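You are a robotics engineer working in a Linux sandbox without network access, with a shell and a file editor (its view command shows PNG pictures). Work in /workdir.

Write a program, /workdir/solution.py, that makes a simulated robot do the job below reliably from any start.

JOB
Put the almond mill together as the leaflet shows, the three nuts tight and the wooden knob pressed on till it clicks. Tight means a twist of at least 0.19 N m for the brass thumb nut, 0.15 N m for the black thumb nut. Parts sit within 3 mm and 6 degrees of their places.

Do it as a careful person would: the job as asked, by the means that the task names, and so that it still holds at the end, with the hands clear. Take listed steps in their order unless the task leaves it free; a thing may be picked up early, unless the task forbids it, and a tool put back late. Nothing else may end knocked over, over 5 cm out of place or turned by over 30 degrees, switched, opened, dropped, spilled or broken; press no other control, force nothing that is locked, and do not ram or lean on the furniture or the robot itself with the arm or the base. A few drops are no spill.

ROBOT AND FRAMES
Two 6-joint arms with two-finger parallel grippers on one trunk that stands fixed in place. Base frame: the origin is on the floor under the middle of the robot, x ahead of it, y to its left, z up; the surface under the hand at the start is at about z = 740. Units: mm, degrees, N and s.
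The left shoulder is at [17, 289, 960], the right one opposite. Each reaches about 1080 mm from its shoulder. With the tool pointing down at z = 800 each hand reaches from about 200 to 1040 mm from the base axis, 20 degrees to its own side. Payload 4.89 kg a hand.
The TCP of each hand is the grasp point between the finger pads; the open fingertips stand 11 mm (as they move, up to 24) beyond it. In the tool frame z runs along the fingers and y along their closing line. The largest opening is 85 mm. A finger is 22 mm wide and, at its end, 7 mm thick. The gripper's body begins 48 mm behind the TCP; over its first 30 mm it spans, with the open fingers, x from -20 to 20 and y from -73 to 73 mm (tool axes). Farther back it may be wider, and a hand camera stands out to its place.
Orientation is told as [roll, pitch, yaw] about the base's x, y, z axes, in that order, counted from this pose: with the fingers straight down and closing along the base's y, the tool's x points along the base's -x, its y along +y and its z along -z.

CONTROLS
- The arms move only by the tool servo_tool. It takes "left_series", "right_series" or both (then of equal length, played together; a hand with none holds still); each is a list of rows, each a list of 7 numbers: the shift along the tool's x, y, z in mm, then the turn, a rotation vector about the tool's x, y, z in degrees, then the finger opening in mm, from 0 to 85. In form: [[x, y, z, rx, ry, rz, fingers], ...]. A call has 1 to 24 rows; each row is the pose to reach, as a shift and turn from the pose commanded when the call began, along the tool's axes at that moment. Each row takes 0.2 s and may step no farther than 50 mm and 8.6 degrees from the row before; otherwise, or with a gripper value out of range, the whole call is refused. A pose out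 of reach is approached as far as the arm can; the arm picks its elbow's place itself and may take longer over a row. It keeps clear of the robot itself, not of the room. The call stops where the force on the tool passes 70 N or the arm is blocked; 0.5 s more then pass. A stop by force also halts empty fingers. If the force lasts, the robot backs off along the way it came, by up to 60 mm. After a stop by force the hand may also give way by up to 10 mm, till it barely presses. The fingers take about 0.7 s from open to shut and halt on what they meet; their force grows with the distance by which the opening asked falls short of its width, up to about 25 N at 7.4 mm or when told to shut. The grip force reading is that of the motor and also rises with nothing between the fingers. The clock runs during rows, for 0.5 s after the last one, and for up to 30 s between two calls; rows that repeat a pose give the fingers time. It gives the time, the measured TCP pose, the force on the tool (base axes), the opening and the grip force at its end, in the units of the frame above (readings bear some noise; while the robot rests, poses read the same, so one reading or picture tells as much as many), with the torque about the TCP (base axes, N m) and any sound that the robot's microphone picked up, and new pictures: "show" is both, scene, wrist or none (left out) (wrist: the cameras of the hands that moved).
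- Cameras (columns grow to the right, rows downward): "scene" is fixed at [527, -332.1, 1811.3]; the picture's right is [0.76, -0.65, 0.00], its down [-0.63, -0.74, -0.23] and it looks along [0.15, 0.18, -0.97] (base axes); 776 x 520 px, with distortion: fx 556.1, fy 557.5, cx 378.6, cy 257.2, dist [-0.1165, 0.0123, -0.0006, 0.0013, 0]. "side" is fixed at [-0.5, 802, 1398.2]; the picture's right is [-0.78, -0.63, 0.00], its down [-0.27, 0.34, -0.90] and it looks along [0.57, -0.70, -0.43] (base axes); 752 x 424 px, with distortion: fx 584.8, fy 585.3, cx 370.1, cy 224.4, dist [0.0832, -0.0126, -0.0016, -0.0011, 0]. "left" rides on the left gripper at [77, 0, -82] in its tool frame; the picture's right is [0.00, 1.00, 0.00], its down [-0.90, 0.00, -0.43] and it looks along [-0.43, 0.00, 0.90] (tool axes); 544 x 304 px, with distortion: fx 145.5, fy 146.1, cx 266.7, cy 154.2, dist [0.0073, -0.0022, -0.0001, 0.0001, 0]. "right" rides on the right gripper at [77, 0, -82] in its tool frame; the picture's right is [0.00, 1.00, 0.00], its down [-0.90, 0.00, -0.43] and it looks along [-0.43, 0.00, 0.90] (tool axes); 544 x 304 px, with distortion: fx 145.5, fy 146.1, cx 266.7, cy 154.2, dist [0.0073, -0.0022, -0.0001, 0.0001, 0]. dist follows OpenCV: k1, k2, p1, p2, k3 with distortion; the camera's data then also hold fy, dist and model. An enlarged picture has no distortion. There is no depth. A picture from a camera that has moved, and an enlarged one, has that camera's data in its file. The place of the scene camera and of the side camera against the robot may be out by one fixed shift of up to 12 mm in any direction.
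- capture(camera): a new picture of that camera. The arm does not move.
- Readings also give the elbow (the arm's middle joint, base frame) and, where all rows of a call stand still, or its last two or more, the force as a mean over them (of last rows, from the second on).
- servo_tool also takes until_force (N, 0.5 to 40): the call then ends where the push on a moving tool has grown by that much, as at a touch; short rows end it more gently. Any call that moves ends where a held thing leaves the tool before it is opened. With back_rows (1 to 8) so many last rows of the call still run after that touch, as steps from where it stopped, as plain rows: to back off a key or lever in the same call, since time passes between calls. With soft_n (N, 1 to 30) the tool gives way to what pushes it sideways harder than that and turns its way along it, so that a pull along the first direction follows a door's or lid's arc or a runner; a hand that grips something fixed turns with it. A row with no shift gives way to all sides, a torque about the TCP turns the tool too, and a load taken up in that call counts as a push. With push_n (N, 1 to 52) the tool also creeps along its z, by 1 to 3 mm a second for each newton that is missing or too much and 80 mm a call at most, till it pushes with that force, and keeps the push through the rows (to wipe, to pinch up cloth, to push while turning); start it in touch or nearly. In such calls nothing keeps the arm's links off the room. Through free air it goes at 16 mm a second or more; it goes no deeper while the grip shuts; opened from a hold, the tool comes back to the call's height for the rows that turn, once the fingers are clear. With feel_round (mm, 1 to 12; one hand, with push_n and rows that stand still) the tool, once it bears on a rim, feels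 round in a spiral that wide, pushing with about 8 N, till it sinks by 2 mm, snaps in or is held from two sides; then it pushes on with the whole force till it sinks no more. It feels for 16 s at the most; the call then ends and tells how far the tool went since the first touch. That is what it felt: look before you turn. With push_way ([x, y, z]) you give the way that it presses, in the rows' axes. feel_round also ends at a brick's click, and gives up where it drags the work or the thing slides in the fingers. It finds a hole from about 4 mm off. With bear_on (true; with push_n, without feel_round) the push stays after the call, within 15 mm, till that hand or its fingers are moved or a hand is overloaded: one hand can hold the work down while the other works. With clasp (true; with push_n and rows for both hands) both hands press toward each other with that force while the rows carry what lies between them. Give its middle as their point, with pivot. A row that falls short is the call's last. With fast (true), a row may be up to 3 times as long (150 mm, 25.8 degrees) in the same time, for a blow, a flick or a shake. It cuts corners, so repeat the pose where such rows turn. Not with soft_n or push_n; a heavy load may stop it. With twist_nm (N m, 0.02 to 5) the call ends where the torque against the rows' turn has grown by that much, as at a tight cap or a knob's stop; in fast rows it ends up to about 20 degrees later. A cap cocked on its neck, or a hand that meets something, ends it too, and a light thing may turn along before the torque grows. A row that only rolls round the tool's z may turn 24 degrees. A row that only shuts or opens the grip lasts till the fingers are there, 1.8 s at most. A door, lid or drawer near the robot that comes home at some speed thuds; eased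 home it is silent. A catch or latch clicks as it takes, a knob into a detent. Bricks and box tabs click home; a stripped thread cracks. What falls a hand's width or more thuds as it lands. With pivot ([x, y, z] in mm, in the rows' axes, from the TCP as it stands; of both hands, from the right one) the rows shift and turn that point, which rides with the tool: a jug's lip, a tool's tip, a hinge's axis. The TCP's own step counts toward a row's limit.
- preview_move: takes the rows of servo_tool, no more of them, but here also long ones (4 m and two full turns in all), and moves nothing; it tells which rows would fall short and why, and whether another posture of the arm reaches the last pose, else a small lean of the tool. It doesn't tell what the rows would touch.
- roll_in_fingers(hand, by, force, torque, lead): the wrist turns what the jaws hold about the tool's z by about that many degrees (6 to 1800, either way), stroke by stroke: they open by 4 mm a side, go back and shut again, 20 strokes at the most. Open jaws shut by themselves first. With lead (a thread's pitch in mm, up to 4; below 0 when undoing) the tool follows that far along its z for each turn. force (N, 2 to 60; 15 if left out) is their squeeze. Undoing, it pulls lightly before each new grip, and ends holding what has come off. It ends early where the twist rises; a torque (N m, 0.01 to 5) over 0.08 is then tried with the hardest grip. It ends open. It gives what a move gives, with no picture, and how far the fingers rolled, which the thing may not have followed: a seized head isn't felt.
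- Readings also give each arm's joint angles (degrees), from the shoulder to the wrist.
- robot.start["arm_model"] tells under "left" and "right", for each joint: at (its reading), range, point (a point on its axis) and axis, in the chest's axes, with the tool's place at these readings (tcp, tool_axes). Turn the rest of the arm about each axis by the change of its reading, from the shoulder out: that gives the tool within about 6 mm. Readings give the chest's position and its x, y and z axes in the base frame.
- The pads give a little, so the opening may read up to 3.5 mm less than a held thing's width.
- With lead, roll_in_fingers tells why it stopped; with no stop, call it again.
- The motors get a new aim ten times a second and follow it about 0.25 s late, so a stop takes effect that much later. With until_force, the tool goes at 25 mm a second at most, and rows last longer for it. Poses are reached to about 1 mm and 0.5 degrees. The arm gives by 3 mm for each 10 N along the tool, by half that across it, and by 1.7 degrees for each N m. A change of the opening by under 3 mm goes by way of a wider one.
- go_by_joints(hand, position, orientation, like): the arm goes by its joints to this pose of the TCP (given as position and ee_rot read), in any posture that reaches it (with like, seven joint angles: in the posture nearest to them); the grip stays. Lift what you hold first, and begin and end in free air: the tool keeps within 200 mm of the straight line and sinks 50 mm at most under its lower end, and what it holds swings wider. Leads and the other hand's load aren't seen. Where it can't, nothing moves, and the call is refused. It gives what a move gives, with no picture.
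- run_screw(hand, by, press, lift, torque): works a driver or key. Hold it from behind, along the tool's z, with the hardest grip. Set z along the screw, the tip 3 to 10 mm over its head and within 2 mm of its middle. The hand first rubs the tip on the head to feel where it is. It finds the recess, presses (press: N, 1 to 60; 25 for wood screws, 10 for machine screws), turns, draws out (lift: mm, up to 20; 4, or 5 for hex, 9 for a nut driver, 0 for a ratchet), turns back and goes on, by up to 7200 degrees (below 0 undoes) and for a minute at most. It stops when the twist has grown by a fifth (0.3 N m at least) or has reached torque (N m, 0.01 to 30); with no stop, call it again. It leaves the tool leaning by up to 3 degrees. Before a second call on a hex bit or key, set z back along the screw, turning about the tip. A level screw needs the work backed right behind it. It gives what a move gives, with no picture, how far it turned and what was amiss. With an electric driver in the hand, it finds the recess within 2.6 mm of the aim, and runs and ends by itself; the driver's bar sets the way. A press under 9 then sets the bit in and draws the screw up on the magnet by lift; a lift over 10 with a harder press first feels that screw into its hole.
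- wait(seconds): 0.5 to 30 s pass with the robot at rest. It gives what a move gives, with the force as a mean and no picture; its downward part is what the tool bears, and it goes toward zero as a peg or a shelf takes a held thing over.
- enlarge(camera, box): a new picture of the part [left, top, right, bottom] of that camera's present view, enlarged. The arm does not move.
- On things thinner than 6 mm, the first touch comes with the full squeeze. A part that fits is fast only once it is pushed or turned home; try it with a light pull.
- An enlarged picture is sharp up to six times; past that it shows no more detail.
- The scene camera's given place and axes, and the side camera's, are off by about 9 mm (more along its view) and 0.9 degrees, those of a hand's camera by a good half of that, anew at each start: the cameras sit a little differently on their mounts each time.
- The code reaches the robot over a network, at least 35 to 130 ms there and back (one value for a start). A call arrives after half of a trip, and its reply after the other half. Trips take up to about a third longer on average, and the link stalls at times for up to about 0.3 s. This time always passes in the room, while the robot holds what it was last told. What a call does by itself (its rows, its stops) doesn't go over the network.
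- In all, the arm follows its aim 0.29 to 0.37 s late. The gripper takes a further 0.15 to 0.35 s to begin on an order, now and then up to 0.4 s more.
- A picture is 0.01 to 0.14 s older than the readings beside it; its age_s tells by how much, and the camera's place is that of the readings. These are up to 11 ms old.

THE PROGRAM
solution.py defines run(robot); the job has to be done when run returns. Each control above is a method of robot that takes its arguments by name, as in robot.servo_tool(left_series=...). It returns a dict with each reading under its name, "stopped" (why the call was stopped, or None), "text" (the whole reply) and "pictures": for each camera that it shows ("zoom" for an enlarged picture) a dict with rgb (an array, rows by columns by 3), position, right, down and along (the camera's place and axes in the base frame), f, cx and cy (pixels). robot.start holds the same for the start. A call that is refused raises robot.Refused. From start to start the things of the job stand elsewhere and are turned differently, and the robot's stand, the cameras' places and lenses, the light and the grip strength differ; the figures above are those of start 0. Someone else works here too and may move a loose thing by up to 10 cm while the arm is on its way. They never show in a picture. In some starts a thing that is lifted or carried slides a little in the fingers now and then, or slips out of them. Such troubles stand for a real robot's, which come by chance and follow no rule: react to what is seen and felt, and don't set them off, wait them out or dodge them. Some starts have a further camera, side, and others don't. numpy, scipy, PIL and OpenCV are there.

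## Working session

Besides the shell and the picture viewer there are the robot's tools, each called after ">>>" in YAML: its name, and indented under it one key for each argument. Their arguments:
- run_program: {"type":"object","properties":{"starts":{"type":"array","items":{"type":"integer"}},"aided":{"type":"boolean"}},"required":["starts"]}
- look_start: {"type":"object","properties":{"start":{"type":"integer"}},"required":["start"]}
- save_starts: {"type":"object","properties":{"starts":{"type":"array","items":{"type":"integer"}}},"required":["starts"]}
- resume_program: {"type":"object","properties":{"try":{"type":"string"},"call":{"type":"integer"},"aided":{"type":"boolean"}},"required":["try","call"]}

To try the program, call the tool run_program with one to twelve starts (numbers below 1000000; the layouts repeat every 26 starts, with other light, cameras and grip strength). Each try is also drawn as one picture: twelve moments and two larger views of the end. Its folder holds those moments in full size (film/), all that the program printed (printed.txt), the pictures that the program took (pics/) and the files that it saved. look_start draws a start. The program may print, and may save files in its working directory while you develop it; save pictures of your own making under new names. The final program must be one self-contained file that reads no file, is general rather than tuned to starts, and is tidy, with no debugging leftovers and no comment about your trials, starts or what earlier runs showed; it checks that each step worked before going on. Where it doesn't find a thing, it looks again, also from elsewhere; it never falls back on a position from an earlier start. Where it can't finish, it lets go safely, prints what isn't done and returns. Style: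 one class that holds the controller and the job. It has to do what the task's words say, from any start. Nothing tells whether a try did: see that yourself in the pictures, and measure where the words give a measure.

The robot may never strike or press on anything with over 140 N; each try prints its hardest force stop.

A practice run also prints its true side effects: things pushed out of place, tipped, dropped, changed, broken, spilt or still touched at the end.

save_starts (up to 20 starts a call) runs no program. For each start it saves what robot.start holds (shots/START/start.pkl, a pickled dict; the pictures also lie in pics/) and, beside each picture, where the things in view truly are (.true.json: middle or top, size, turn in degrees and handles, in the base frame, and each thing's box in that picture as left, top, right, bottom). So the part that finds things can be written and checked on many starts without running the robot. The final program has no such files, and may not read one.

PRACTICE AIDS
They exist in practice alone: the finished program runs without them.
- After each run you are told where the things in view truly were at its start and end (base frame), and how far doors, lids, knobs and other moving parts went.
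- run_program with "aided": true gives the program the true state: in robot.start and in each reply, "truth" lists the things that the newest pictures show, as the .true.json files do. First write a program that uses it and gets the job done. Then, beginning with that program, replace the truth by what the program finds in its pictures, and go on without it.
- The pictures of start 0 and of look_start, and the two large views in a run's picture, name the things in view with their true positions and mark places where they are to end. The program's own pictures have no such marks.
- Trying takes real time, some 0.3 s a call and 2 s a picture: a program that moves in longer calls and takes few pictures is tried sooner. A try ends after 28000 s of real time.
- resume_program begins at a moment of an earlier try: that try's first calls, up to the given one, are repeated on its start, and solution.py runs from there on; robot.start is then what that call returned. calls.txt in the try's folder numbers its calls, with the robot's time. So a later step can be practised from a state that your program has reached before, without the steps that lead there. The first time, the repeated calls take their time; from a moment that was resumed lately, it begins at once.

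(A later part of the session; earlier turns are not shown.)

```bash
cd /workdir/dev; cat src/g_job.py
```

```text
    # ------------------------------------------------------------ bringing parts

    def fetch(self, thing, goals, place_cost, hands=SIDES):
        """Takes the thing in a grip that suits one of the goals, setting it down elsewhere first if need be."""
        for _ in range(5):
            plan = self.plan(thing, goals, place_cost, hands)
            if plan is None:
                self.set_aside(thing)
            elif self.take(thing, plan):
                return plan
        raise Trouble(f"no way to take the {thing.kind.name}")

    def drawer_lane(self):
        return fixture([box(-60, 60, -185, -40, 0, 60)], self.body.pose, 0.0)

    def free_spots(self, thing):
        """Places on the table in easy reach with room all round, the best first."""
        spots = lattice(np.arange(440, 800, 30), np.arange(-360, 240, 30), [self.table_height() + 4])
        room = np.full(len(spots), 90.0 + thing.kind.form.radius)
        for other in [self.drawer_lane(), *self.fixtures, *self.things]:
            for solid in other.kind.form.solids if other is not thing else ():
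                room = np.minimum(room, gap(solid, apply(inv(other.pose), spots)))
        cost = length(spots - thing.pose[:3, 3]) / 8 + length(spots[:, :2] - [560, -40]) / 6 - room
        return [spots[k] - [0, 0, 4] for k in np.argsort(cost) if room[k] > thing.kind.form.radius + 20]

    def set_aside(self, thing):
        """Stands the thing upright on a free spot."""
        middle = shift(*-thing.kind.form.middle[:2])
        for spot in self.free_spots(thing)[:30:10]:
            goals = [pose(spot, yaw) @ middle for yaw in range(0, 360, 30)]
            for _ in range(3):
                plan = self.plan(thing, goals, self.lowering_cost(thing, 50))
                if plan is None:
                    break
                if self.take(thing, plan):
                    return self.put_down(plan.hand, plan.goal)
        raise Trouble(f"no way to move the {thing.kind.name}")

    def holding(self, hand, at):
        """The tool pose that holds the load at this pose."""
        return at @ inv(self.load[hand].held)

    def put_down(self, hand, goal):
        self.travel(hand, self.holding(hand, raised(goal, 45)))
        self.check_hold(hand)
        self.line(hand, self.holding(hand, raised(goal, 8)))
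        self.touch(hand, self.holding(hand, raised(goal, -2)), 4, 3)
        self.load[hand].pose = goal
        self.let_go(hand, 50)

    def loose(self, kind):
        """The loose part of this kind that lies nearest to the body."""
        found = [t for t in self.things if t.kind is kind and t.seat is None]
        if not found:
            raise Trouble(f"no {kind.name} is in sight")
        return min(found, key=lambda t: length((t.pose - self.body.pose)[:3, 3]) - 1000 * t.pose[2, 2])

    def built(self, kind):
        return next(t for t in self.things if t.kind is kind and t.seat is not None)

    def hold_over(self, hand, seat, lift):
        """Carries the load to lift mm over its seat and takes fresh bearings there."""
        self.travel(hand, self.holding(hand, raised(self.body.pose @ seat, lift)))
        self.find_mill(hand)
        self.check_hold(hand)
        self.tare(hand)

    def bring(self, kind, seat, lift, upright=False):
        """Fetches a part and holds it over its seat. Returns the hand and the seat, turned as it suits."""
        thing = self.loose(kind)
        goals = [self.body.pose @ seat @ spin(a) for a in range(0, 360, kind.turns or 15)]
        plan = self.fetch(thing, goals, self.lowering_cost(thing, lift, upright))
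        seat = inv(self.body.pose) @ plan.goal
        self.hold_over(plan.hand, seat, lift)
        return plan.hand, seat

    # ------------------------------------------------------------ feeling parts into place

    def tare(self, hand):
        self.call("wait", seconds=0.5)
        self.free_force[hand] = self.force(hand)

    def aim(self, hand, goal, point=(0, 0, 0), back=UP):
        """Brings a point of the tool to its place, as exactly as the joints resolve across the way back."""
        self.line(hand, shift(*3 * back) @ goal)
        for k in range(4):
            miss = apply(goal, point) - apply(self.tool(hand), point)
            if k and length(np.cross(miss, back)) < 0.3:
                break
            self.line(hand, shift(*miss + 2 * (k % 2) * back) @ self.tool(hand))

    def probe(self, hand, step):
        """Moves the tool by so little that it cannot press hard, and returns the push that it then meets."""
        goal = shift(*step) @ self.tool(hand)
        self.play(hand, self.between(hand, [self.tool(hand), goal], 3) + [goal] * 2)
        return (self.free_force[hand] - self.force(hand)) @ unit(step)

    def to_go(self, hand, at, back=UP):
        """How far the load still is from this pose, along the way back."""
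        return (self.load[hand].pose - at)[:3, 3] @ back

    def advance(self, hand, at, short, back=UP):
        """Moves the load straight on until it is short mm from this pose."""
        way = self.to_go(hand, at, back) - short
        if way > 2 and self.touch(hand, shift(*-way * back) @ self.tool(hand), 6):
            raise Trouble(f"the {self.load[hand].kind.name} met something")

    def feel_past(self, hand, at, catch, turns=(), back=UP):
        """Eases the load past a rim that lies catch mm before its place, and returns that place as it was felt."""
        thing = self.load[hand]
        across = unit(np.cross(back, [0.6, 0.8, 0] if back[2] else UP))
        ring = [np.cos(a) * across + np.sin(a) * np.cross(back, across) for a in np.radians([0, 180, 60, 240, 120, 300])]
        tries = [np.zeros(6), *([0, 0, 0, 0, 0, a] for a in turns), *([*r * d, 0, 0, 0] for r in (0.9, 1.8) for d in ring)]
        self.advance(hand, at, catch + 6, back)
        for change in tries:
            tried = nudged(at, change)
            self.aim(hand, self.holding(hand, shift(*(catch + 2.5) * back) @ tried), thing.held[:3, 3], back)
            step = self.to_go(hand, at, back) - catch + 1.6
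            for _ in range(4):
                if self.probe(hand, -step * back) > 4.2:
                    break
                if self.to_go(hand, at, back) < catch - 2.8:
                    return tried
                step = 2.0
            self.line(hand, shift(*7 * back) @ self.tool(hand))
            self.check_hold(hand)
        raise Trouble(f"the {thing.kind.name} does not go on")

    def press_home(self, hand, at, back=UP):
        """Takes the load the last of the way and makes sure that it bears on its seat."""
        self.advance(hand, at, 3, back)
        step = self.to_go(hand, at, back) + 1.0
        for _ in range(3):
            if self.probe(hand, -step * back) > 2:
                break
            step = 1.4
        if abs(self.to_go(hand, at, back)) > 2:
            raise Trouble(f"the {self.load[hand].kind.name} does not reach its seat")

    def settle(self, thing, seat):
        thing.seat, thing.pose, thing.margin = seat, self.body.pose @ seat, 1.0

    def check_seated(self, hand, thing):
        """Looks whether the part is in its place, and notes how it is turned."""
        view, kind = self.look_at(hand, thing, 8), thing.kind
        at = self.fit_on_level(view, thing, 3, 15 if kind.turns == 90 else 0).pose
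        fit = refine(view, self.edges(view, thing, at), lambda x: at @ twist(x), [1, 1, 1, 1, 1, 1 if kind.turns else 0])
        off = untwist(inv(thing.pose) @ fit.pose)
        self.say("  seen", kind.name, off, round(fit.support, 2), fit.count)  # DEV
        if kind.turns == 90:
            self.settle(thing, thing.seat @ spin(off[5]))

    def stack(self, kind, seat, entry, catches, turns=()):
        """Lowers a part onto its seat. It is clear entry mm above that, and could catch at the heights given."""
        hand, seat = self.bring(kind, seat, entry + 25)
        thing, at = self.load[hand], self.body.pose @ seat
        self.line(hand, self.holding(hand, raised(at, entry + 6)))
        for catch in catches:
            at = self.feel_past(hand, at, catch, turns if catch == catches[-1] else ())
        self.press_home(hand, at)
        self.let_go(hand, entry + 35)
        self.settle(thing, seat @ spin(untwist(inv(self.body.pose @ seat) @ at)[5]))
        self.check_seated(hand, thing)

    # ------------------------------------------------------------ the drawer

    def drawer_cost(self, drawer, ignore=()):
        """A place_cost for bringing the drawer down before its slot and sliding it half in."""
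        def cost(hand, goal, grip):
            stroke = [goal @ shift(x, 0, z) @ grip for x, z in ((-91, 60), (-91, 30), (-91, 2), (-65, 2), (-36, 2))]
            if self.posture(hand, stroke).room.min() < 0:
                return np.inf
            load = Rec(kind=DRAWER, held=inv(grip))
            return (crowding(self.gaps(hand, stroke, self.open_for(drawer, 6), ignore=[drawer, *ignore]))
                    + crowding(self.gaps(hand, stroke, DRAWER.width, load, ignore=[drawer, self.body, *ignore])))
        return cost

    def slide_drawer_in(self):
        drawer = self.loose(DRAWER)
        hand = self.fetch(drawer, [self.body.pose @ DRAWER_SEAT], self.drawer_cost(drawer)).hand
        self.hold_over(hand, DRAWER_SEAT @ shift(-91), 60)
        at = self.body.pose @ DRAWER_SEAT @ shift(z=2.2)
        back = -at[:3, 0]
        self.line(hand, self.holding(hand, at @ shift(-91, 0, 45)))
        self.advance(hand, at @ shift(-91), 0)
        at = self.feel_past(hand, at, 83.3, back=back)
        self.advance(hand, at, 36, back)
        self.probe(hand, -2 * UP)
        self.let_go(hand, 55)
        self.settle(drawer, DRAWER_SEAT @ shift(-36))

    def find_drawer(self, hand):
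        """Looks at how far the drawer stands out of its slot."""
        drawer = self.built(DRAWER)
        self.find_mill(hand)
        view, at = self.look_at(hand, drawer, 8), drawer.pose
        at = search(view, self.edges(view, drawer, at), [at], span(8, 0.5)[:, None] * at[:3, 0], 0.5)[0]
        fit = refine(view, self.edges(view, drawer, at), lambda x: at @ twist(x), [2, 0.7, 0.5, 0.3, 1, 1])
        if fit.support < 0.4:
            raise Trouble("the flour drawer is not in its slot")
        self.settle(drawer, inv(self.body.pose) @ fit.pose)
        self.say("  drawer", untwist(inv(DRAWER_SEAT) @ drawer.seat), fit.support)  # DEV
        return -(inv(DRAWER_SEAT) @ drawer.seat)[0, 3]

    def shut_drawer(self):
        """Takes the drawer by its knob and eases it home."""
        def cost(choice):
            hand, grip = choice
            stroke = [drawer.pose @ shift(z=45) @ grip, drawer.pose @ grip, self.body.pose @ DRAWER_SEAT @ grip]
            return (crowding(self.gaps(hand, stroke, 26, ignore=[drawer])) + 3 * (1 + grip[2, 2])
                    + length((stroke[0] - self.tool(hand))[:3, 3]) / 300 + 0.5 * (grip[0, 0] > 0))

        drawer = self.built(DRAWER)
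        grips = [pointing((-22, 0, 20.8), around, sign * tilt) @ shift(z=8 - finger_tip(14))
                 for tilt in (0, 15, 30, 45) for around, sign in ((0, 1), (180, -1))]
        hand, grip = cheapest(product(SIDES, grips), cost, "no way to reach the drawer's knob")
        self.park(self.other(hand))
        self.travel(hand, raised(drawer.pose @ grip, 45), 26)
        self.find_drawer(hand)
        self.close_on(hand, drawer, drawer.pose @ grip, 45 * UP, 14)
        self.tare(hand)
        home = self.body.pose @ DRAWER_SEAT
        self.press_home(hand, home, -home[:3, 0])
        self.let_go(hand, 45)
        self.settle(drawer, DRAWER_SEAT)
        if self.find_drawer(hand) > 1.8:
            raise Trouble("the flour drawer is not shut")

    # ------------------------------------------------------------ the nuts

    def start_nut(self, hand, seat, entry, thread):
        """Slips the nut over its stud as far as the thread, and centres the open fingers round it."""
        nut, at = self.load[hand], self.body.pose @ seat
        self.line(hand, self.holding(hand, raised(at, entry + 6)))
        self.press_home(hand, raised(self.feel_past(hand, at, entry), thread))
        self.let_go(hand, 3)
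        self.settle(nut, seat)
        self.aim(hand, self.nut_grip(nut, bearing(-self.tool(hand)[:3, 0]), thread))
        return nut

    @staticmethod
    def nut_grip(nut, yaw, height=0.0):
        return pointing(apply(nut.pose, [0, 0, height + nut.kind.floor + finger_tip(nut.kind.width)]), yaw)

    def tighten(self, hand, nut, torque):
        """Runs the nut down in long strokes of the wrist, then pulls it up to the torque."""
        width = nut.kind.width
        for _ in range(12):
            self.roll(hand, self.posture(hand, [self.tool(hand)]).roll[0] - STROKE / 2)
            self.set_fingers(hand, width - 6)
            if abs(self.width(hand) - width) > 3:
                raise Trouble(f"the {nut.kind.name} is not between the fingers")
            feed = np.clip((self.tool(hand) - self.nut_grip(nut, 0))[2, 3], 0, PITCH * STROKE / 360)
            if self.roll(hand, STROKE, feed, twist_nm=0.08)["stopped"]:
                reply = self.call("roll_in_fingers", hand=hand, by=200, torque=torque, lead=PITCH)
                if "torque asked" in (reply["stopped"] or ""):
                    self.opening[hand] = self.width(hand)
                    return
            self.set_fingers(hand, width + 8)
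        raise Trouble(f"the {nut.kind.name} does not get tight")

    def fit_brass_nut(self, post):
        hand, seat = self.bring(BRASS_NUT, shift(post, 0, 152), 36, upright=True)
        nut = self.start_nut(hand, seat, 11, 6)
        self.tighten(hand, nut, BRASS_TORQUE)
        self.line(hand, raised(self.tool(hand), 45))
        self.find_mill(hand)
        self.check_seated(hand, nut)

    # ------------------------------------------------------------ crank, black nut and knob

    def plan_steadying(self, at, hands=SIDES):
        """The best way to hold the far end of the crank at this pose while the other hand turns the black nut."""
        def cost(choice):
            hand, grip = choice
            turner, hub = self.other(hand), apply(at, [0, 0, 38])
            stroke = [at @ grip @ shift(z=-d) for d in (0, 25, 50)]
            own = crowding(self.gaps(hand, stroke, 36, ignore=[t for t in self.things if t.kind is CRANK]))
            if own == np.inf:
                return own
            heading = self.posture(turner, [pointing(hub, 0)]).heading[0]
            sweep = [pointing(hub + h * UP, heading + a) for a in span(160, 20) for h in (0, 30)]
            mill = [t for t in self.things if t.seat is not None]
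            return own + crowding(self.gaps(turner, sweep, 38, ignore=mill, beside=stroke[0])) + 3 * (1 + grip[2, 2])

        grips = [pointing((74, 0, 3.7), around, sign * tilt) @ shift(z=12 - finger_tip(CRANK.width))
                 for tilt in (55, 65, 75) for around, sign in ((0, -1), (180, 1))]
        return min((Rec(cost=cost(c), hand=c[0], grip=c[1]) for c in product(hands, grips)), key=lambda p: p.cost)

    def fit_crank(self):
        square_end = self.built(SPINDLE).seat @ shift(z=123.5)
        seats = sorted((square_end @ spin(a) for a in range(0, 360, 90)),
                       key=lambda s: abs(wrap(bearing(s[:3, 0]) - CRANK_BEARING)))
        seat = next((s for s in seats if self.plan_steadying(self.body.pose @ s).cost < np.inf), None)
        if seat is None:
            raise Trouble("no hand could steady the crank")
        self.stack(CRANK, seat, 20, [19, 6.8], turns=(10, -10, 20, -20, 30, -30))

    def find_crank(self, hand, turn):
        """Looks at how the crank is turned, and returns its pose as it droops on the spindle."""
        def drooping(x):
            return crank.pose @ spin(x[0]) @ pose((14, 0, 0), pitch=x[1]) @ shift(-14)

        crank = self.built(CRANK)
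        sweep = np.vstack([apply(drooping((a, 0)), CRANK.form.skin) for a in span(turn, 30)])
        view = self.look(hand, sweep, 12)
        best = None, -1.0
        for around in span(turn - 10, 20):
            choices = lattice(around + span(10, 1), np.arange(0, 14, 1.5))
            poses = [drooping(x) for x in choices]
            at, score = search(view, self.edges(view, crank, drooping((around, 4))), poses, np.zeros((1, 3)), 1.0)
            if score > best[1]:
                best = at, score
        at = best[0]
        fit = refine(view, self.edges(view, crank, at), lambda x: at @ twist(x), [1, 1, 0.7, 1, 2, 2])
        self.say("  crank", untwist(inv(crank.pose) @ fit.pose), fit.support, best[1])  # DEV
        if fit.support < 0.4:
            raise Trouble("the crank is not on the spindle")
        self.settle(crank, pose((0, 0, crank.seat[2, 3]), bearing((inv(self.body.pose) @ fit.pose)[:3, 0])))
        return fit.pose

    def fit_black_nut(self):
        """One hand holds the crank level, so that the spindle cannot turn, while the other screws the nut on."""
        crank, nut = self.built(CRANK), self.loose(BLACK_NUT)
        steady = self.plan_steadying(crank.pose)
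        hand, helper = self.other(steady.hand), steady.hand
        goals = [self.body.pose @ shift(z=180.4) @ spin(a) for a in range(0, 360, 15)]
        plan = self.fetch(nut, goals, self.lowering_cost(nut, 37, upright=True), [hand])
        seat = inv(self.body.pose) @ plan.goal
        self.hold_over(hand, seat, 70)
        drooping = self.find_crank(hand, 20)
        self.travel(helper, drooping @ steady.grip @ shift(z=-50), 36)
        crank.pose = drooping
        self.close_on(helper, crank, drooping @ steady.grip, -50 * (drooping @ steady.grip)[:3, 2], CRANK.width)
        self.line(helper, self.holding(helper, self.body.pose @ crank.seat), 3)
        self.hold_over(hand, seat, 37)
        self.start_nut(hand, seat, 12.2, 7.3)
        self.tighten(hand, nut, BLACK_TORQUE)
        self.line(hand, raised(self.tool(hand), 45))
        self.let_go(helper, 0)
        self.line(helper, self.tool(helper) @ shift(z=-50))
        self.park(helper)
        self.find_mill(hand)
        self.check_seated(hand, nut)
        self.find_crank(hand, 20)
```

```bash
cd /workdir/dev; for f in mk.sh harness.py xlib.py x4.py x5.py fake.py sv.py t2.py ld.py; do echo "#### $f"; cat $f; done
```

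```text
#### mk.sh
#!/bin/bash
# mk.sh EXP : solution.py = src + harness + EXP
cd /workdir/dev; cat src/[a-y]_*.py harness.py "$1" > ../solution.py; python3 -c "import ast;ast.parse(open('../solution.py').read())"
#### harness.py


# ================================================================ DEV
import pickle, os, time, glob, traceback, json
np.set_printoptions(suppress=True, precision=2, linewidth=170)
KINDS = {k.name: k for k in (BODY, DRAWER, BUSH, SPINDLE, CONE, RING, HOPPER, BRIDGE, BRASS_NUT, COLLAR, CRANK, BLACK_NUT, KNOB, BLOCK, LEAFLET)}
def truth_pose(t):
    k = KINDS[t['name']]; at = pose([*t['centre'][:2], t['foot_top_z'][0]], t['yaw'])
    if k is DRAWER: at = at @ spin(90) @ shift(-28.5)
    if k is CRANK: at = at @ shift(-38.1)
    return at
class Pk(pickle.Pickler):
    def persistent_id(s, o):
        return o.name if isinstance(o, Rec) and getattr(o, 'name', None) in KINDS and hasattr(o, 'creases') else None
class Up(pickle.Unpickler):
    def persistent_load(s, n): return KINDS[n]
_refine = refine
DBG = Rec(n=0, job=None)
def overlay(view, edges, at, name, note=''):
    im = view.rgb[..., ::-1].astype(np.uint8).copy()
    if len(edges.points):
        for q in edge_pixels(view, edges, at)[0]: cv2.circle(im, tuple(np.int32(np.clip(q * 16, -1e6, 1e6))), 9, (0, 0, 255), -1, cv2.LINE_AA, 4)
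    cv2.putText(im, note, (2, 12), 0, .42, (255, 255, 0)); os.makedirs('fit', exist_ok=True); cv2.imwrite(f'fit/{name}.jpg', im)
def refine(view, edges, placed, sigma, *a, **k):
    f = _refine(view, edges, placed, sigma, *a, **k)
    if DBG.job is not None and not getattr(DBG, 'quiet', False):
        DBG.n += 1; who = traceback.extract_stack()[-3].name + '/' + traceback.extract_stack()[-2].name
        note = f'{DBG.job.n}.{DBG.n} {who} sup {f.support:.2f} n {f.count}'
        overlay(view, edges, f.pose, f'{DBG.job.n:03d}_{DBG.n}', note); DBG.job.log('  fit', note, f.x, '->', f.pose[:3, 3], round(bearing(f.pose[:3, 0]), 1))
    return f
class Dev(MillJob):
    def __init__(s, robot):
        DBG.job = s; s.logf = open('log.txt', 'w'); os.makedirs('ck', exist_ok=True)
        if 'arm_model' in robot.start and robot.start.get('clock', 0) == 0:
            MillJob.__init__(s, robot); s.n = 0; s.resumed = False
        else:
            cands = []
            for t, c in RESUME:
                st = Up(open(f'/workdir/runs/{t}/ck/{c}.pkl', 'rb')).load()
                cands.append((abs(st['readings']['clock'] - robot.start.get('clock', st['readings']['clock'])) + sum(length(np.subtract(st['readings'][h + '_position'], robot.start.get(h + '_position', st['readings'][h + '_position']))) for h in SIDES), len(cands), st))
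            s.__dict__.update(min(cands)[2]); s.robot = robot; s.resumed = True; s.readings.update(robot.start)
    def log(s, *a):
        print(*a, file=s.logf, flush=True)
    def say(s, *a):
        print(*a); s.log(*a)
    def save(s):
        st = {k: v for k, v in s.__dict__.items() if k not in ('robot', 'logf')}; st['readings'] = {k: v for k, v in s.readings.items() if k != 'pictures'}
        Pk(open(f'ck/{s.n}.pkl', 'wb')).dump(st)
    def call(s, control, **a):
        s.save(); r = MillJob.call(s, control, **a); s.n += 1; DBG.n = 0
        who = '/'.join(f.name for f in traceback.extract_stack()[:-1] if f.name not in ('play', 'line', '<module>', 'run', 'call', '_run_module_as_main', '_run_code', 'look_at'))[-60:]
        hs = [h for h in SIDES if h + '_series' in a or a.get('hand') == h]
        o = {k: v for k, v in a.items() if not k.endswith('series') and k not in ('box', 'hand', 'camera')}
        txt = [l for l in r['text'].split('\n') if not l.startswith(('left', 'right', 'clock', 'chest', 'hardest press', 'picture', 'truth'))] if hs or control == 'wait' else ''
        s.last = (f"{s.n} t{s.readings['clock']:.0f} {who} {control if control != 'servo_tool' else ''} {o or ''} " + ' '.join(
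            f"{h[0].upper()} {r[h + '_position']} {r[h + '_ee_rot']} F{r[h + '_contact_force']} T{r[h + '_wrist_torque']} w{r[h + '_width']}" for h in hs) + f" {r['stopped'] or ''} {' | '.join(txt)[:400]}")
        s.log(s.last); return r
    def seed(s):
        s.things = [make_thing(KINDS[t['name']], truth_pose(t)) for t in s.readings['truth'] if t['name'] in KINDS]
        s.body = [t for t in s.things if t.kind is BODY][0]; s.body.margin = 0.7; s.body.seat = shift()
    def first(s, kind):
        return [t for t in s.things if t.kind is kind and t.seat is None][0]
    def show(s, *kinds):
        for t in s.readings.get('truth') or []:
            if any(t['name'] == k.name for k in kinds):
                rel = inv(s.body.pose) @ truth_pose(t); s.say('   T', t['name'], rel[:3, 3], 'yaw', round(bearing(rel[:3, 0])), 'tilt', t['tilt'])
#### xlib.py
def room0(s):
    s.fixtures=[fixture([box(-500,2000,-500,0,0,1500)],shift(0,-650,740),15),fixture([box(0,500,-2000,2000,0,1500)],shift(1085,0,740),15),
      fixture([box(0,4,-213,213,0,305,pose(pitch=30))],pose((872,-140,740),1.5),10),fixture([box(550,950,370,700,0,40)],shift(z=740),10)]
def rel(s,t,seat):
    return untwist(inv(s.body.pose@seat)@t.pose)
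def simple(s,kind,seat,entry,catches,upright=False,keep=False):
    t=s.first(kind); lift=entry+25
    hand,seat=s.bring(t,seat,lift,upright)
    s.say(kind.name,hand,'tool',s.readings[hand+'_ee_rot'],'call',s.n)
    s.aim(hand,raised(s.body.pose@seat,entry+2.5),2)
    for c in catches:
        if s.height_over(t,seat)>c+8 and s.touch(hand,raised(s.tool(hand),c+6-s.height_over(t,seat)),4): raise Trouble('met '+s.last)
        for k,off in enumerate([(0,0,0)]+[(.8*np.cos(a),.8*np.sin(a),0) for a in range(0,6)] if not(kind is CONE and c<30) else [(0,0,a) for a in(0,5,-5,10,-10,15,-15)]):
            s.aim(hand,nudged(s.body.pose@seat,[*off[:2],c+2.5,0,0,off[2]])); r0=rel(s,t,seat)
            f=s.sink(hand,s.height_over(t,seat)-c+1.8); s.say(f'  catch {c} try {k} from',r0,'to',rel(s,t,seat)[:3],'push %.1f'%f)
            if f<2.5: break
        else: raise Trouble('stuck')
    if keep: return hand,t,seat
    if s.height_over(t,seat)>7 and s.touch(hand,raised(s.tool(hand),3-s.height_over(t,seat)),4): raise Trouble('met '+s.last)
    f=s.sink(hand,s.height_over(t,seat)+1.2); s.say('  seat',rel(s,t,seat),'push %.1f'%f)
    s.let_go(hand,lift+10); t.seat=seat; t.pose=s.body.pose@seat; t.margin=1.0
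    f=s.fit_on_level(s.look_at(hand,t,8),t,3,45 if kind.turns==90 else 0); s.say('  seen',untwist(inv(t.pose)@f.pose),round(f.support,2),'call',s.n); s.show(kind) if kind is not BUSH else 0
    t.seat=seat@spin(untwist(inv(t.pose)@f.pose)[5]); t.pose=s.body.pose@t.seat
    return t
#### x4.py
RESUME=[('013_start0',317)]
def run(robot):
    s=Dev(robot); s.body.seat=shift(); s.free_force=dict.fromkeys(SIDES)
    try:
        sp=s.built(SPINDLE); s.stack(CRANK,sp.seat@shift(z=123.5),20,[19,6.8],turns=(10,-10,20,-20)); s.say('crank done',s.n); s.show(CRANK,COLLAR)
        s.fit_black_nut(); s.say('nut done',s.n); s.show(CRANK,COLLAR,BLACK_NUT,SPINDLE)
        hand,seat=s.bring(KNOB,s.built(CRANK).seat@shift(CRANK_PIN,0,7.4),42); s.say('knob held',s.n,s.readings[hand+'_ee_rot'])
        at=s.body.pose@seat
        s.line(hand,s.holding(hand,raised(at,23)))
        at=s.feel_past(hand,at,16.6); s.say('knob on',s.n)
        for k in range(12):
            f=s.probe(hand,-2.5*UP); s.say(s.n,round(s.to_go(hand,at),1),round(f,1),s.last[-60:])
            if f>35 or 'click' in s.last: break
        s.let_go(hand,50); s.look_at(hand,s.built(CRANK),30); s.show(KNOB,CRANK,BODY)
    except Exception: s.say(traceback.format_exc()[-700:])
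    s.save()
#### x5.py
def run(robot):
    s=Dev(robot); log=[]; truth={}
    for h in SIDES: s.line(h,s.rest(h))
    size=s.lens['scene'].size; tile=size/2.8
    for c in lattice(*(np.linspace(0,e,3) for e in size-tile)):
        r=s.call('enlarge',camera='scene',box=[*c.tolist(),*(c+tile).tolist()]); log.append(r['pictures']['zoom'])
        for t in r['truth']: truth[t['name'],tuple(t['centre'])]=t
    for t in robot.start['truth']: truth.setdefault((t['name'],tuple(t['centre'])),dict(t,unseen=True))
    pickle.dump(dict(tiles=log,truth=list(truth.values()),start=robot.start,readings={k:v for k,v in s.readings.items() if k!='pictures'}),open('survey.pkl','wb'))
    print(len(truth),[k[0] for k,t in truth.items() if t.get('unseen')],np.round(log[0]['position']))
#### fake.py
"kinematic fake robot for planner checks"
import sys,pickle,json,time,os
os.makedirs('/tmp/fake',exist_ok=True);os.chdir('/tmp/fake')
exec(open('/workdir/solution.py').read())
class Fake:
    def __init__(s,n):
        s.start=pickle.load(open(f'/workdir/shots/{n}/start.pkl','rb'));s.st={k:v for k,v in s.start.items() if k!='pictures'}
        T={}
        for f in glob.glob(f'/workdir/shots/{n}/pics/*.true.json'):
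            for t in json.load(open(f))['things']: T[t['name'],tuple(t['centre'])]=t
        s.start['truth']=s.st['truth']=list(T.values());s.st['text']=''
    def servo_tool(s,**a):
        for h in SIDES:
            if h+'_series' in a:
                rows=a[h+'_series'];assert len(rows)<=24;prev=np.eye(4)
                for r in rows:
                    d=untwist(inv(prev)@twist(r));assert length(d[:3])<=50 and length(d[3:])<=8.6,(d,);prev=twist(r)
                T=DBG.job.tool(h)@twist(rows[-1]);s.st[h+'_position']=T[:3,3].round(1).tolist();s.st[h+'_ee_rot']=Rotation.from_matrix((T@DOWN)[:3,:3]).as_euler('xyz',degrees=True).round(1).tolist()
                s.st[h+'_width']=rows[-1][6] or s.want;s.st['clock']+=.2*len(rows)+.6
        return dict(s.st)
def fl(s,hand,thing): s.robot.want=thing.kind.width
Dev.find_loose=fl;Dev.check_hold=lambda s,h:None;Dev.find_mill=lambda s,h:None;Dev.calibrate=lambda s,h:(0,np.zeros(3));Dev.look_at=lambda s,*a:None
Dev.fit_on_level=lambda s,v,t,*a:Rec(pose=t.pose,support=1);Dev.show=lambda s,*a:None
if __name__=='__main__':
    t=time.time();run(Fake(int(sys.argv[1])));print(time.time()-t,DBG.job.readings['clock'])
#### sv.py
import pickle,glob,sys,time
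from u import grid
exec(open('/workdir/solution.py').read())
def data(n):
    return pickle.load(open(glob.glob(f'/workdir/runs/*_start{n}/survey.pkl')[0],'rb'))
#### t2.py
import sys;sys.path.insert(0,'/workdir/dev')
exec(open('/workdir/dev/sv.py').read())
ims=[]
for n in map(int,sys.argv[1:]):
    d=data(n);t0=time.time()
    ch=make_map([make_view(p) for p in d['tiles']],(250,-800),(1350,560),740);mark_wood(ch);t1=time.time()-t0
    lf,sc=find_leaflet(ch);m0=ch.marks.copy();strike_out(ch,LEAFLET.form,lf,8)
    F=find_parts(ch,KIT,[])
    T=[t for t in d['truth'] if t['name'] in KINDS and t['name']!='leaflet'];b=[f for f in F if f.kind is BODY];off=b[0].pose[:3,3]-truth_pose([t for t in T if t['name']=='mill body'][0])[:3,3] if b else 0
    out=[]
    for f in F:
        c=[t for t in T if t['name']==f.kind.name]
        if not c: continue
        t=min(c,key=lambda t:length(truth_pose(t)[:2,3]-f.pose[:2,3]));e=length((truth_pose(t)[:3,3]+off-f.pose[:3,3])[:2]);dy=wrap(bearing(f.pose[:3,0])-bearing(truth_pose(t)[:3,0]),f.kind.turns or 1)
        if e>12 or (abs(dy)>5 and f.kind is not SPINDLE) or f.pose[2,2]<.99 or f.worth<.33 and f.kind is not SPINDLE: out.append(f"{f.kind.name} e{e:.0f} dy{dy:.0f} up{f.pose[2,2]:.1f} w{f.worth:.2f} s{getattr(f,'score',0):.2f} c{getattr(f,'cover',0):.2f} m{getattr(f,'miss',0):.2f}")
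    print(n,f'{t1:.1f} {time.time()-t0:.1f}s',len(F),'leaf',(lf[:3,3]-off).round(),round(bearing(lf[:3,0]),1),round(sc,2),'missing',[k.name for k in KIT if sum(f.kind is k for f in F)<sum(q is k for q in KIT)],out,flush=True)
    im=ch.rgb[...,::-1].astype(np.uint8).copy();im[m0>0,0]=160;im[ch.marks>0]=(255,0,255)
    for f in F+[Rec(kind=LEAFLET,pose=lf)]: cv2.polylines(im,[np.int32(outline(ch,apply(f.pose,f.kind.form.skin)))],True,(0,255,255),2)
    for h in(0,-90):
        w=wall_pose(ch,h);q=project(ch,apply(inv(ch.camera)@w,[[0,-1500,0],[0,1500,0]]));cv2.line(im,*map(tuple,np.int32(q).tolist()),(0,0,255),2)
    cv2.imwrite(f'/tmp/sv{n:02d}.png',cv2.resize(im,None,fx=.36,fy=.36,interpolation=cv2.INTER_AREA))
#### ld.py
"load a checkpoint offline: s=load(try,call)"
import os,sys
exec(open('/workdir/solution.py').read())
def load(t,c):
    s=Dev.__new__(Dev);s.__dict__.update(Up(open(f'/workdir/runs/{t}/ck/{c}.pkl','rb')).load());s.logf=sys.stdout;return s
```

```bash
cd /workdir/dev; ./mk.sh x5.py; (OMP_NUM_THREADS=1 python3 t2.py 0 1 2 3 4 5 6 7 8 9 > /tmp/t2a.txt 2>&1 &); OMP_NUM_THREADS=1 python3 t2.py 10 11 12 13 14 15 16 17 18 19 > /tmp/t2b.txt 2>&1; sleep 15; cat /tmp/t2a.txt /tmp/t2b.txt; grep -n "heard" ../runs/014_start0/log.txt | cut -c1-330 | head; cat m.py
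```

```text
0 2.8 27.1s 16 leaf [ 872. -133.  740.] 1.1 0.58 missing [] []
1 3.2 30.3s 16 leaf [ 822. -174.  740.] 2.6 0.29 missing [] []
2 2.3 30.9s 16 leaf [ 896. -132.  740.] -0.4 0.6 missing [] []
3 3.0 29.2s 16 leaf [867. -61. 740.] 0.6 0.62 missing [] []
4 2.0 41.2s 16 leaf [814. -14. 740.] -2.7 0.58 missing [] []
5 2.8 26.9s 16 leaf [ 981. -167.  740.] 0.2 0.41 missing [] ['grinding cone e2 dy6 up1.0 w0.61 s0.57 c1.35 m0.11']
6 2.4 37.3s 16 leaf [927. -64. 740.] 0.7 0.41 missing [] ['grinding cone e2 dy9 up1.0 w0.53 s0.51 c1.29 m0.26']
7 3.5 35.1s 16 leaf [ 925. -141.  740.] 2.1 0.64 missing [] ['bronze bush e1 dy0 up-1.0 w0.54 s0.58 c1.36 m0.60']
8 2.5 37.5s 16 leaf [867. -41. 740.] 0.5 0.27 missing [] []
10 2.7 21.8s 16 leaf [879. -73. 740.] 0.4 0.53 missing [] []
11 2.2 26.1s 16 leaf [ 980. -115.  740.] 1.4 0.42 missing [] []
12 2.7 29.7s 16 leaf [887. -56. 740.] 1.2 0.42 missing [] []
13 2.6 29.1s 16 leaf [ 883. -185.  740.] 1.1 0.45 missing [] []
14 4.0 35.3s 16 leaf [ 884. -182.  740.] -0.7 0.61 missing [] []
15 3.8 32.2s 16 leaf [ 932. -176.  740.] 2.3 0.59 missing [] []
16 2.9 22.1s 16 leaf [862. -15. 740.] 1.8 0.52 missing [] []
17 2.2 40.1s 16 leaf [788. -49. 740.] 2.6 0.38 missing [] ['grinding cone e7 dy7 up1.0 w0.61 s0.60 c1.35 m0.46']
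18 2.5 31.9s 16 leaf [835. -66. 740.] 0.3 0.62 missing [] []
19 3.3 37.9s 16 leaf [868.  11. 740.] -0.9 0.5 missing [] []
292:555 t945 probe   R [710.3, -164.5, 964.2] [0.0, 0.7, 139.8] F[-0.8, -0.5, 4.2] T[0.18, -0.08, 0.0] w28.4  heard: snap
293:555 -0.2 3.7 8] F[-0.8, -0.5, 4.2] T[0.18, -0.08, 0.0] w28.4  heard: snap
import sys,glob
from u import *
# m.py out cols files...
fs=[f for a in sys.argv[2:] for f in sorted(glob.glob(a))]
cv2.imwrite('/workdir/dev/a.png',grid([cv2.imread(f) for f in fs],int(sys.argv[1])))
```

```bash
cd /workdir/dev; cat /tmp/t2a.txt | tail -1; python3 m.py 4 /tmp/sv01.png /tmp/sv04.png /tmp/sv08.png /tmp/sv16.png /tmp/sv17.png /tmp/sv05.png /tmp/sv11.png /tmp/sv19.png
```

```text
9 2.3 34.9s 16 leaf [832. -68. 740.] 0.4 0.52 missing [] []
```

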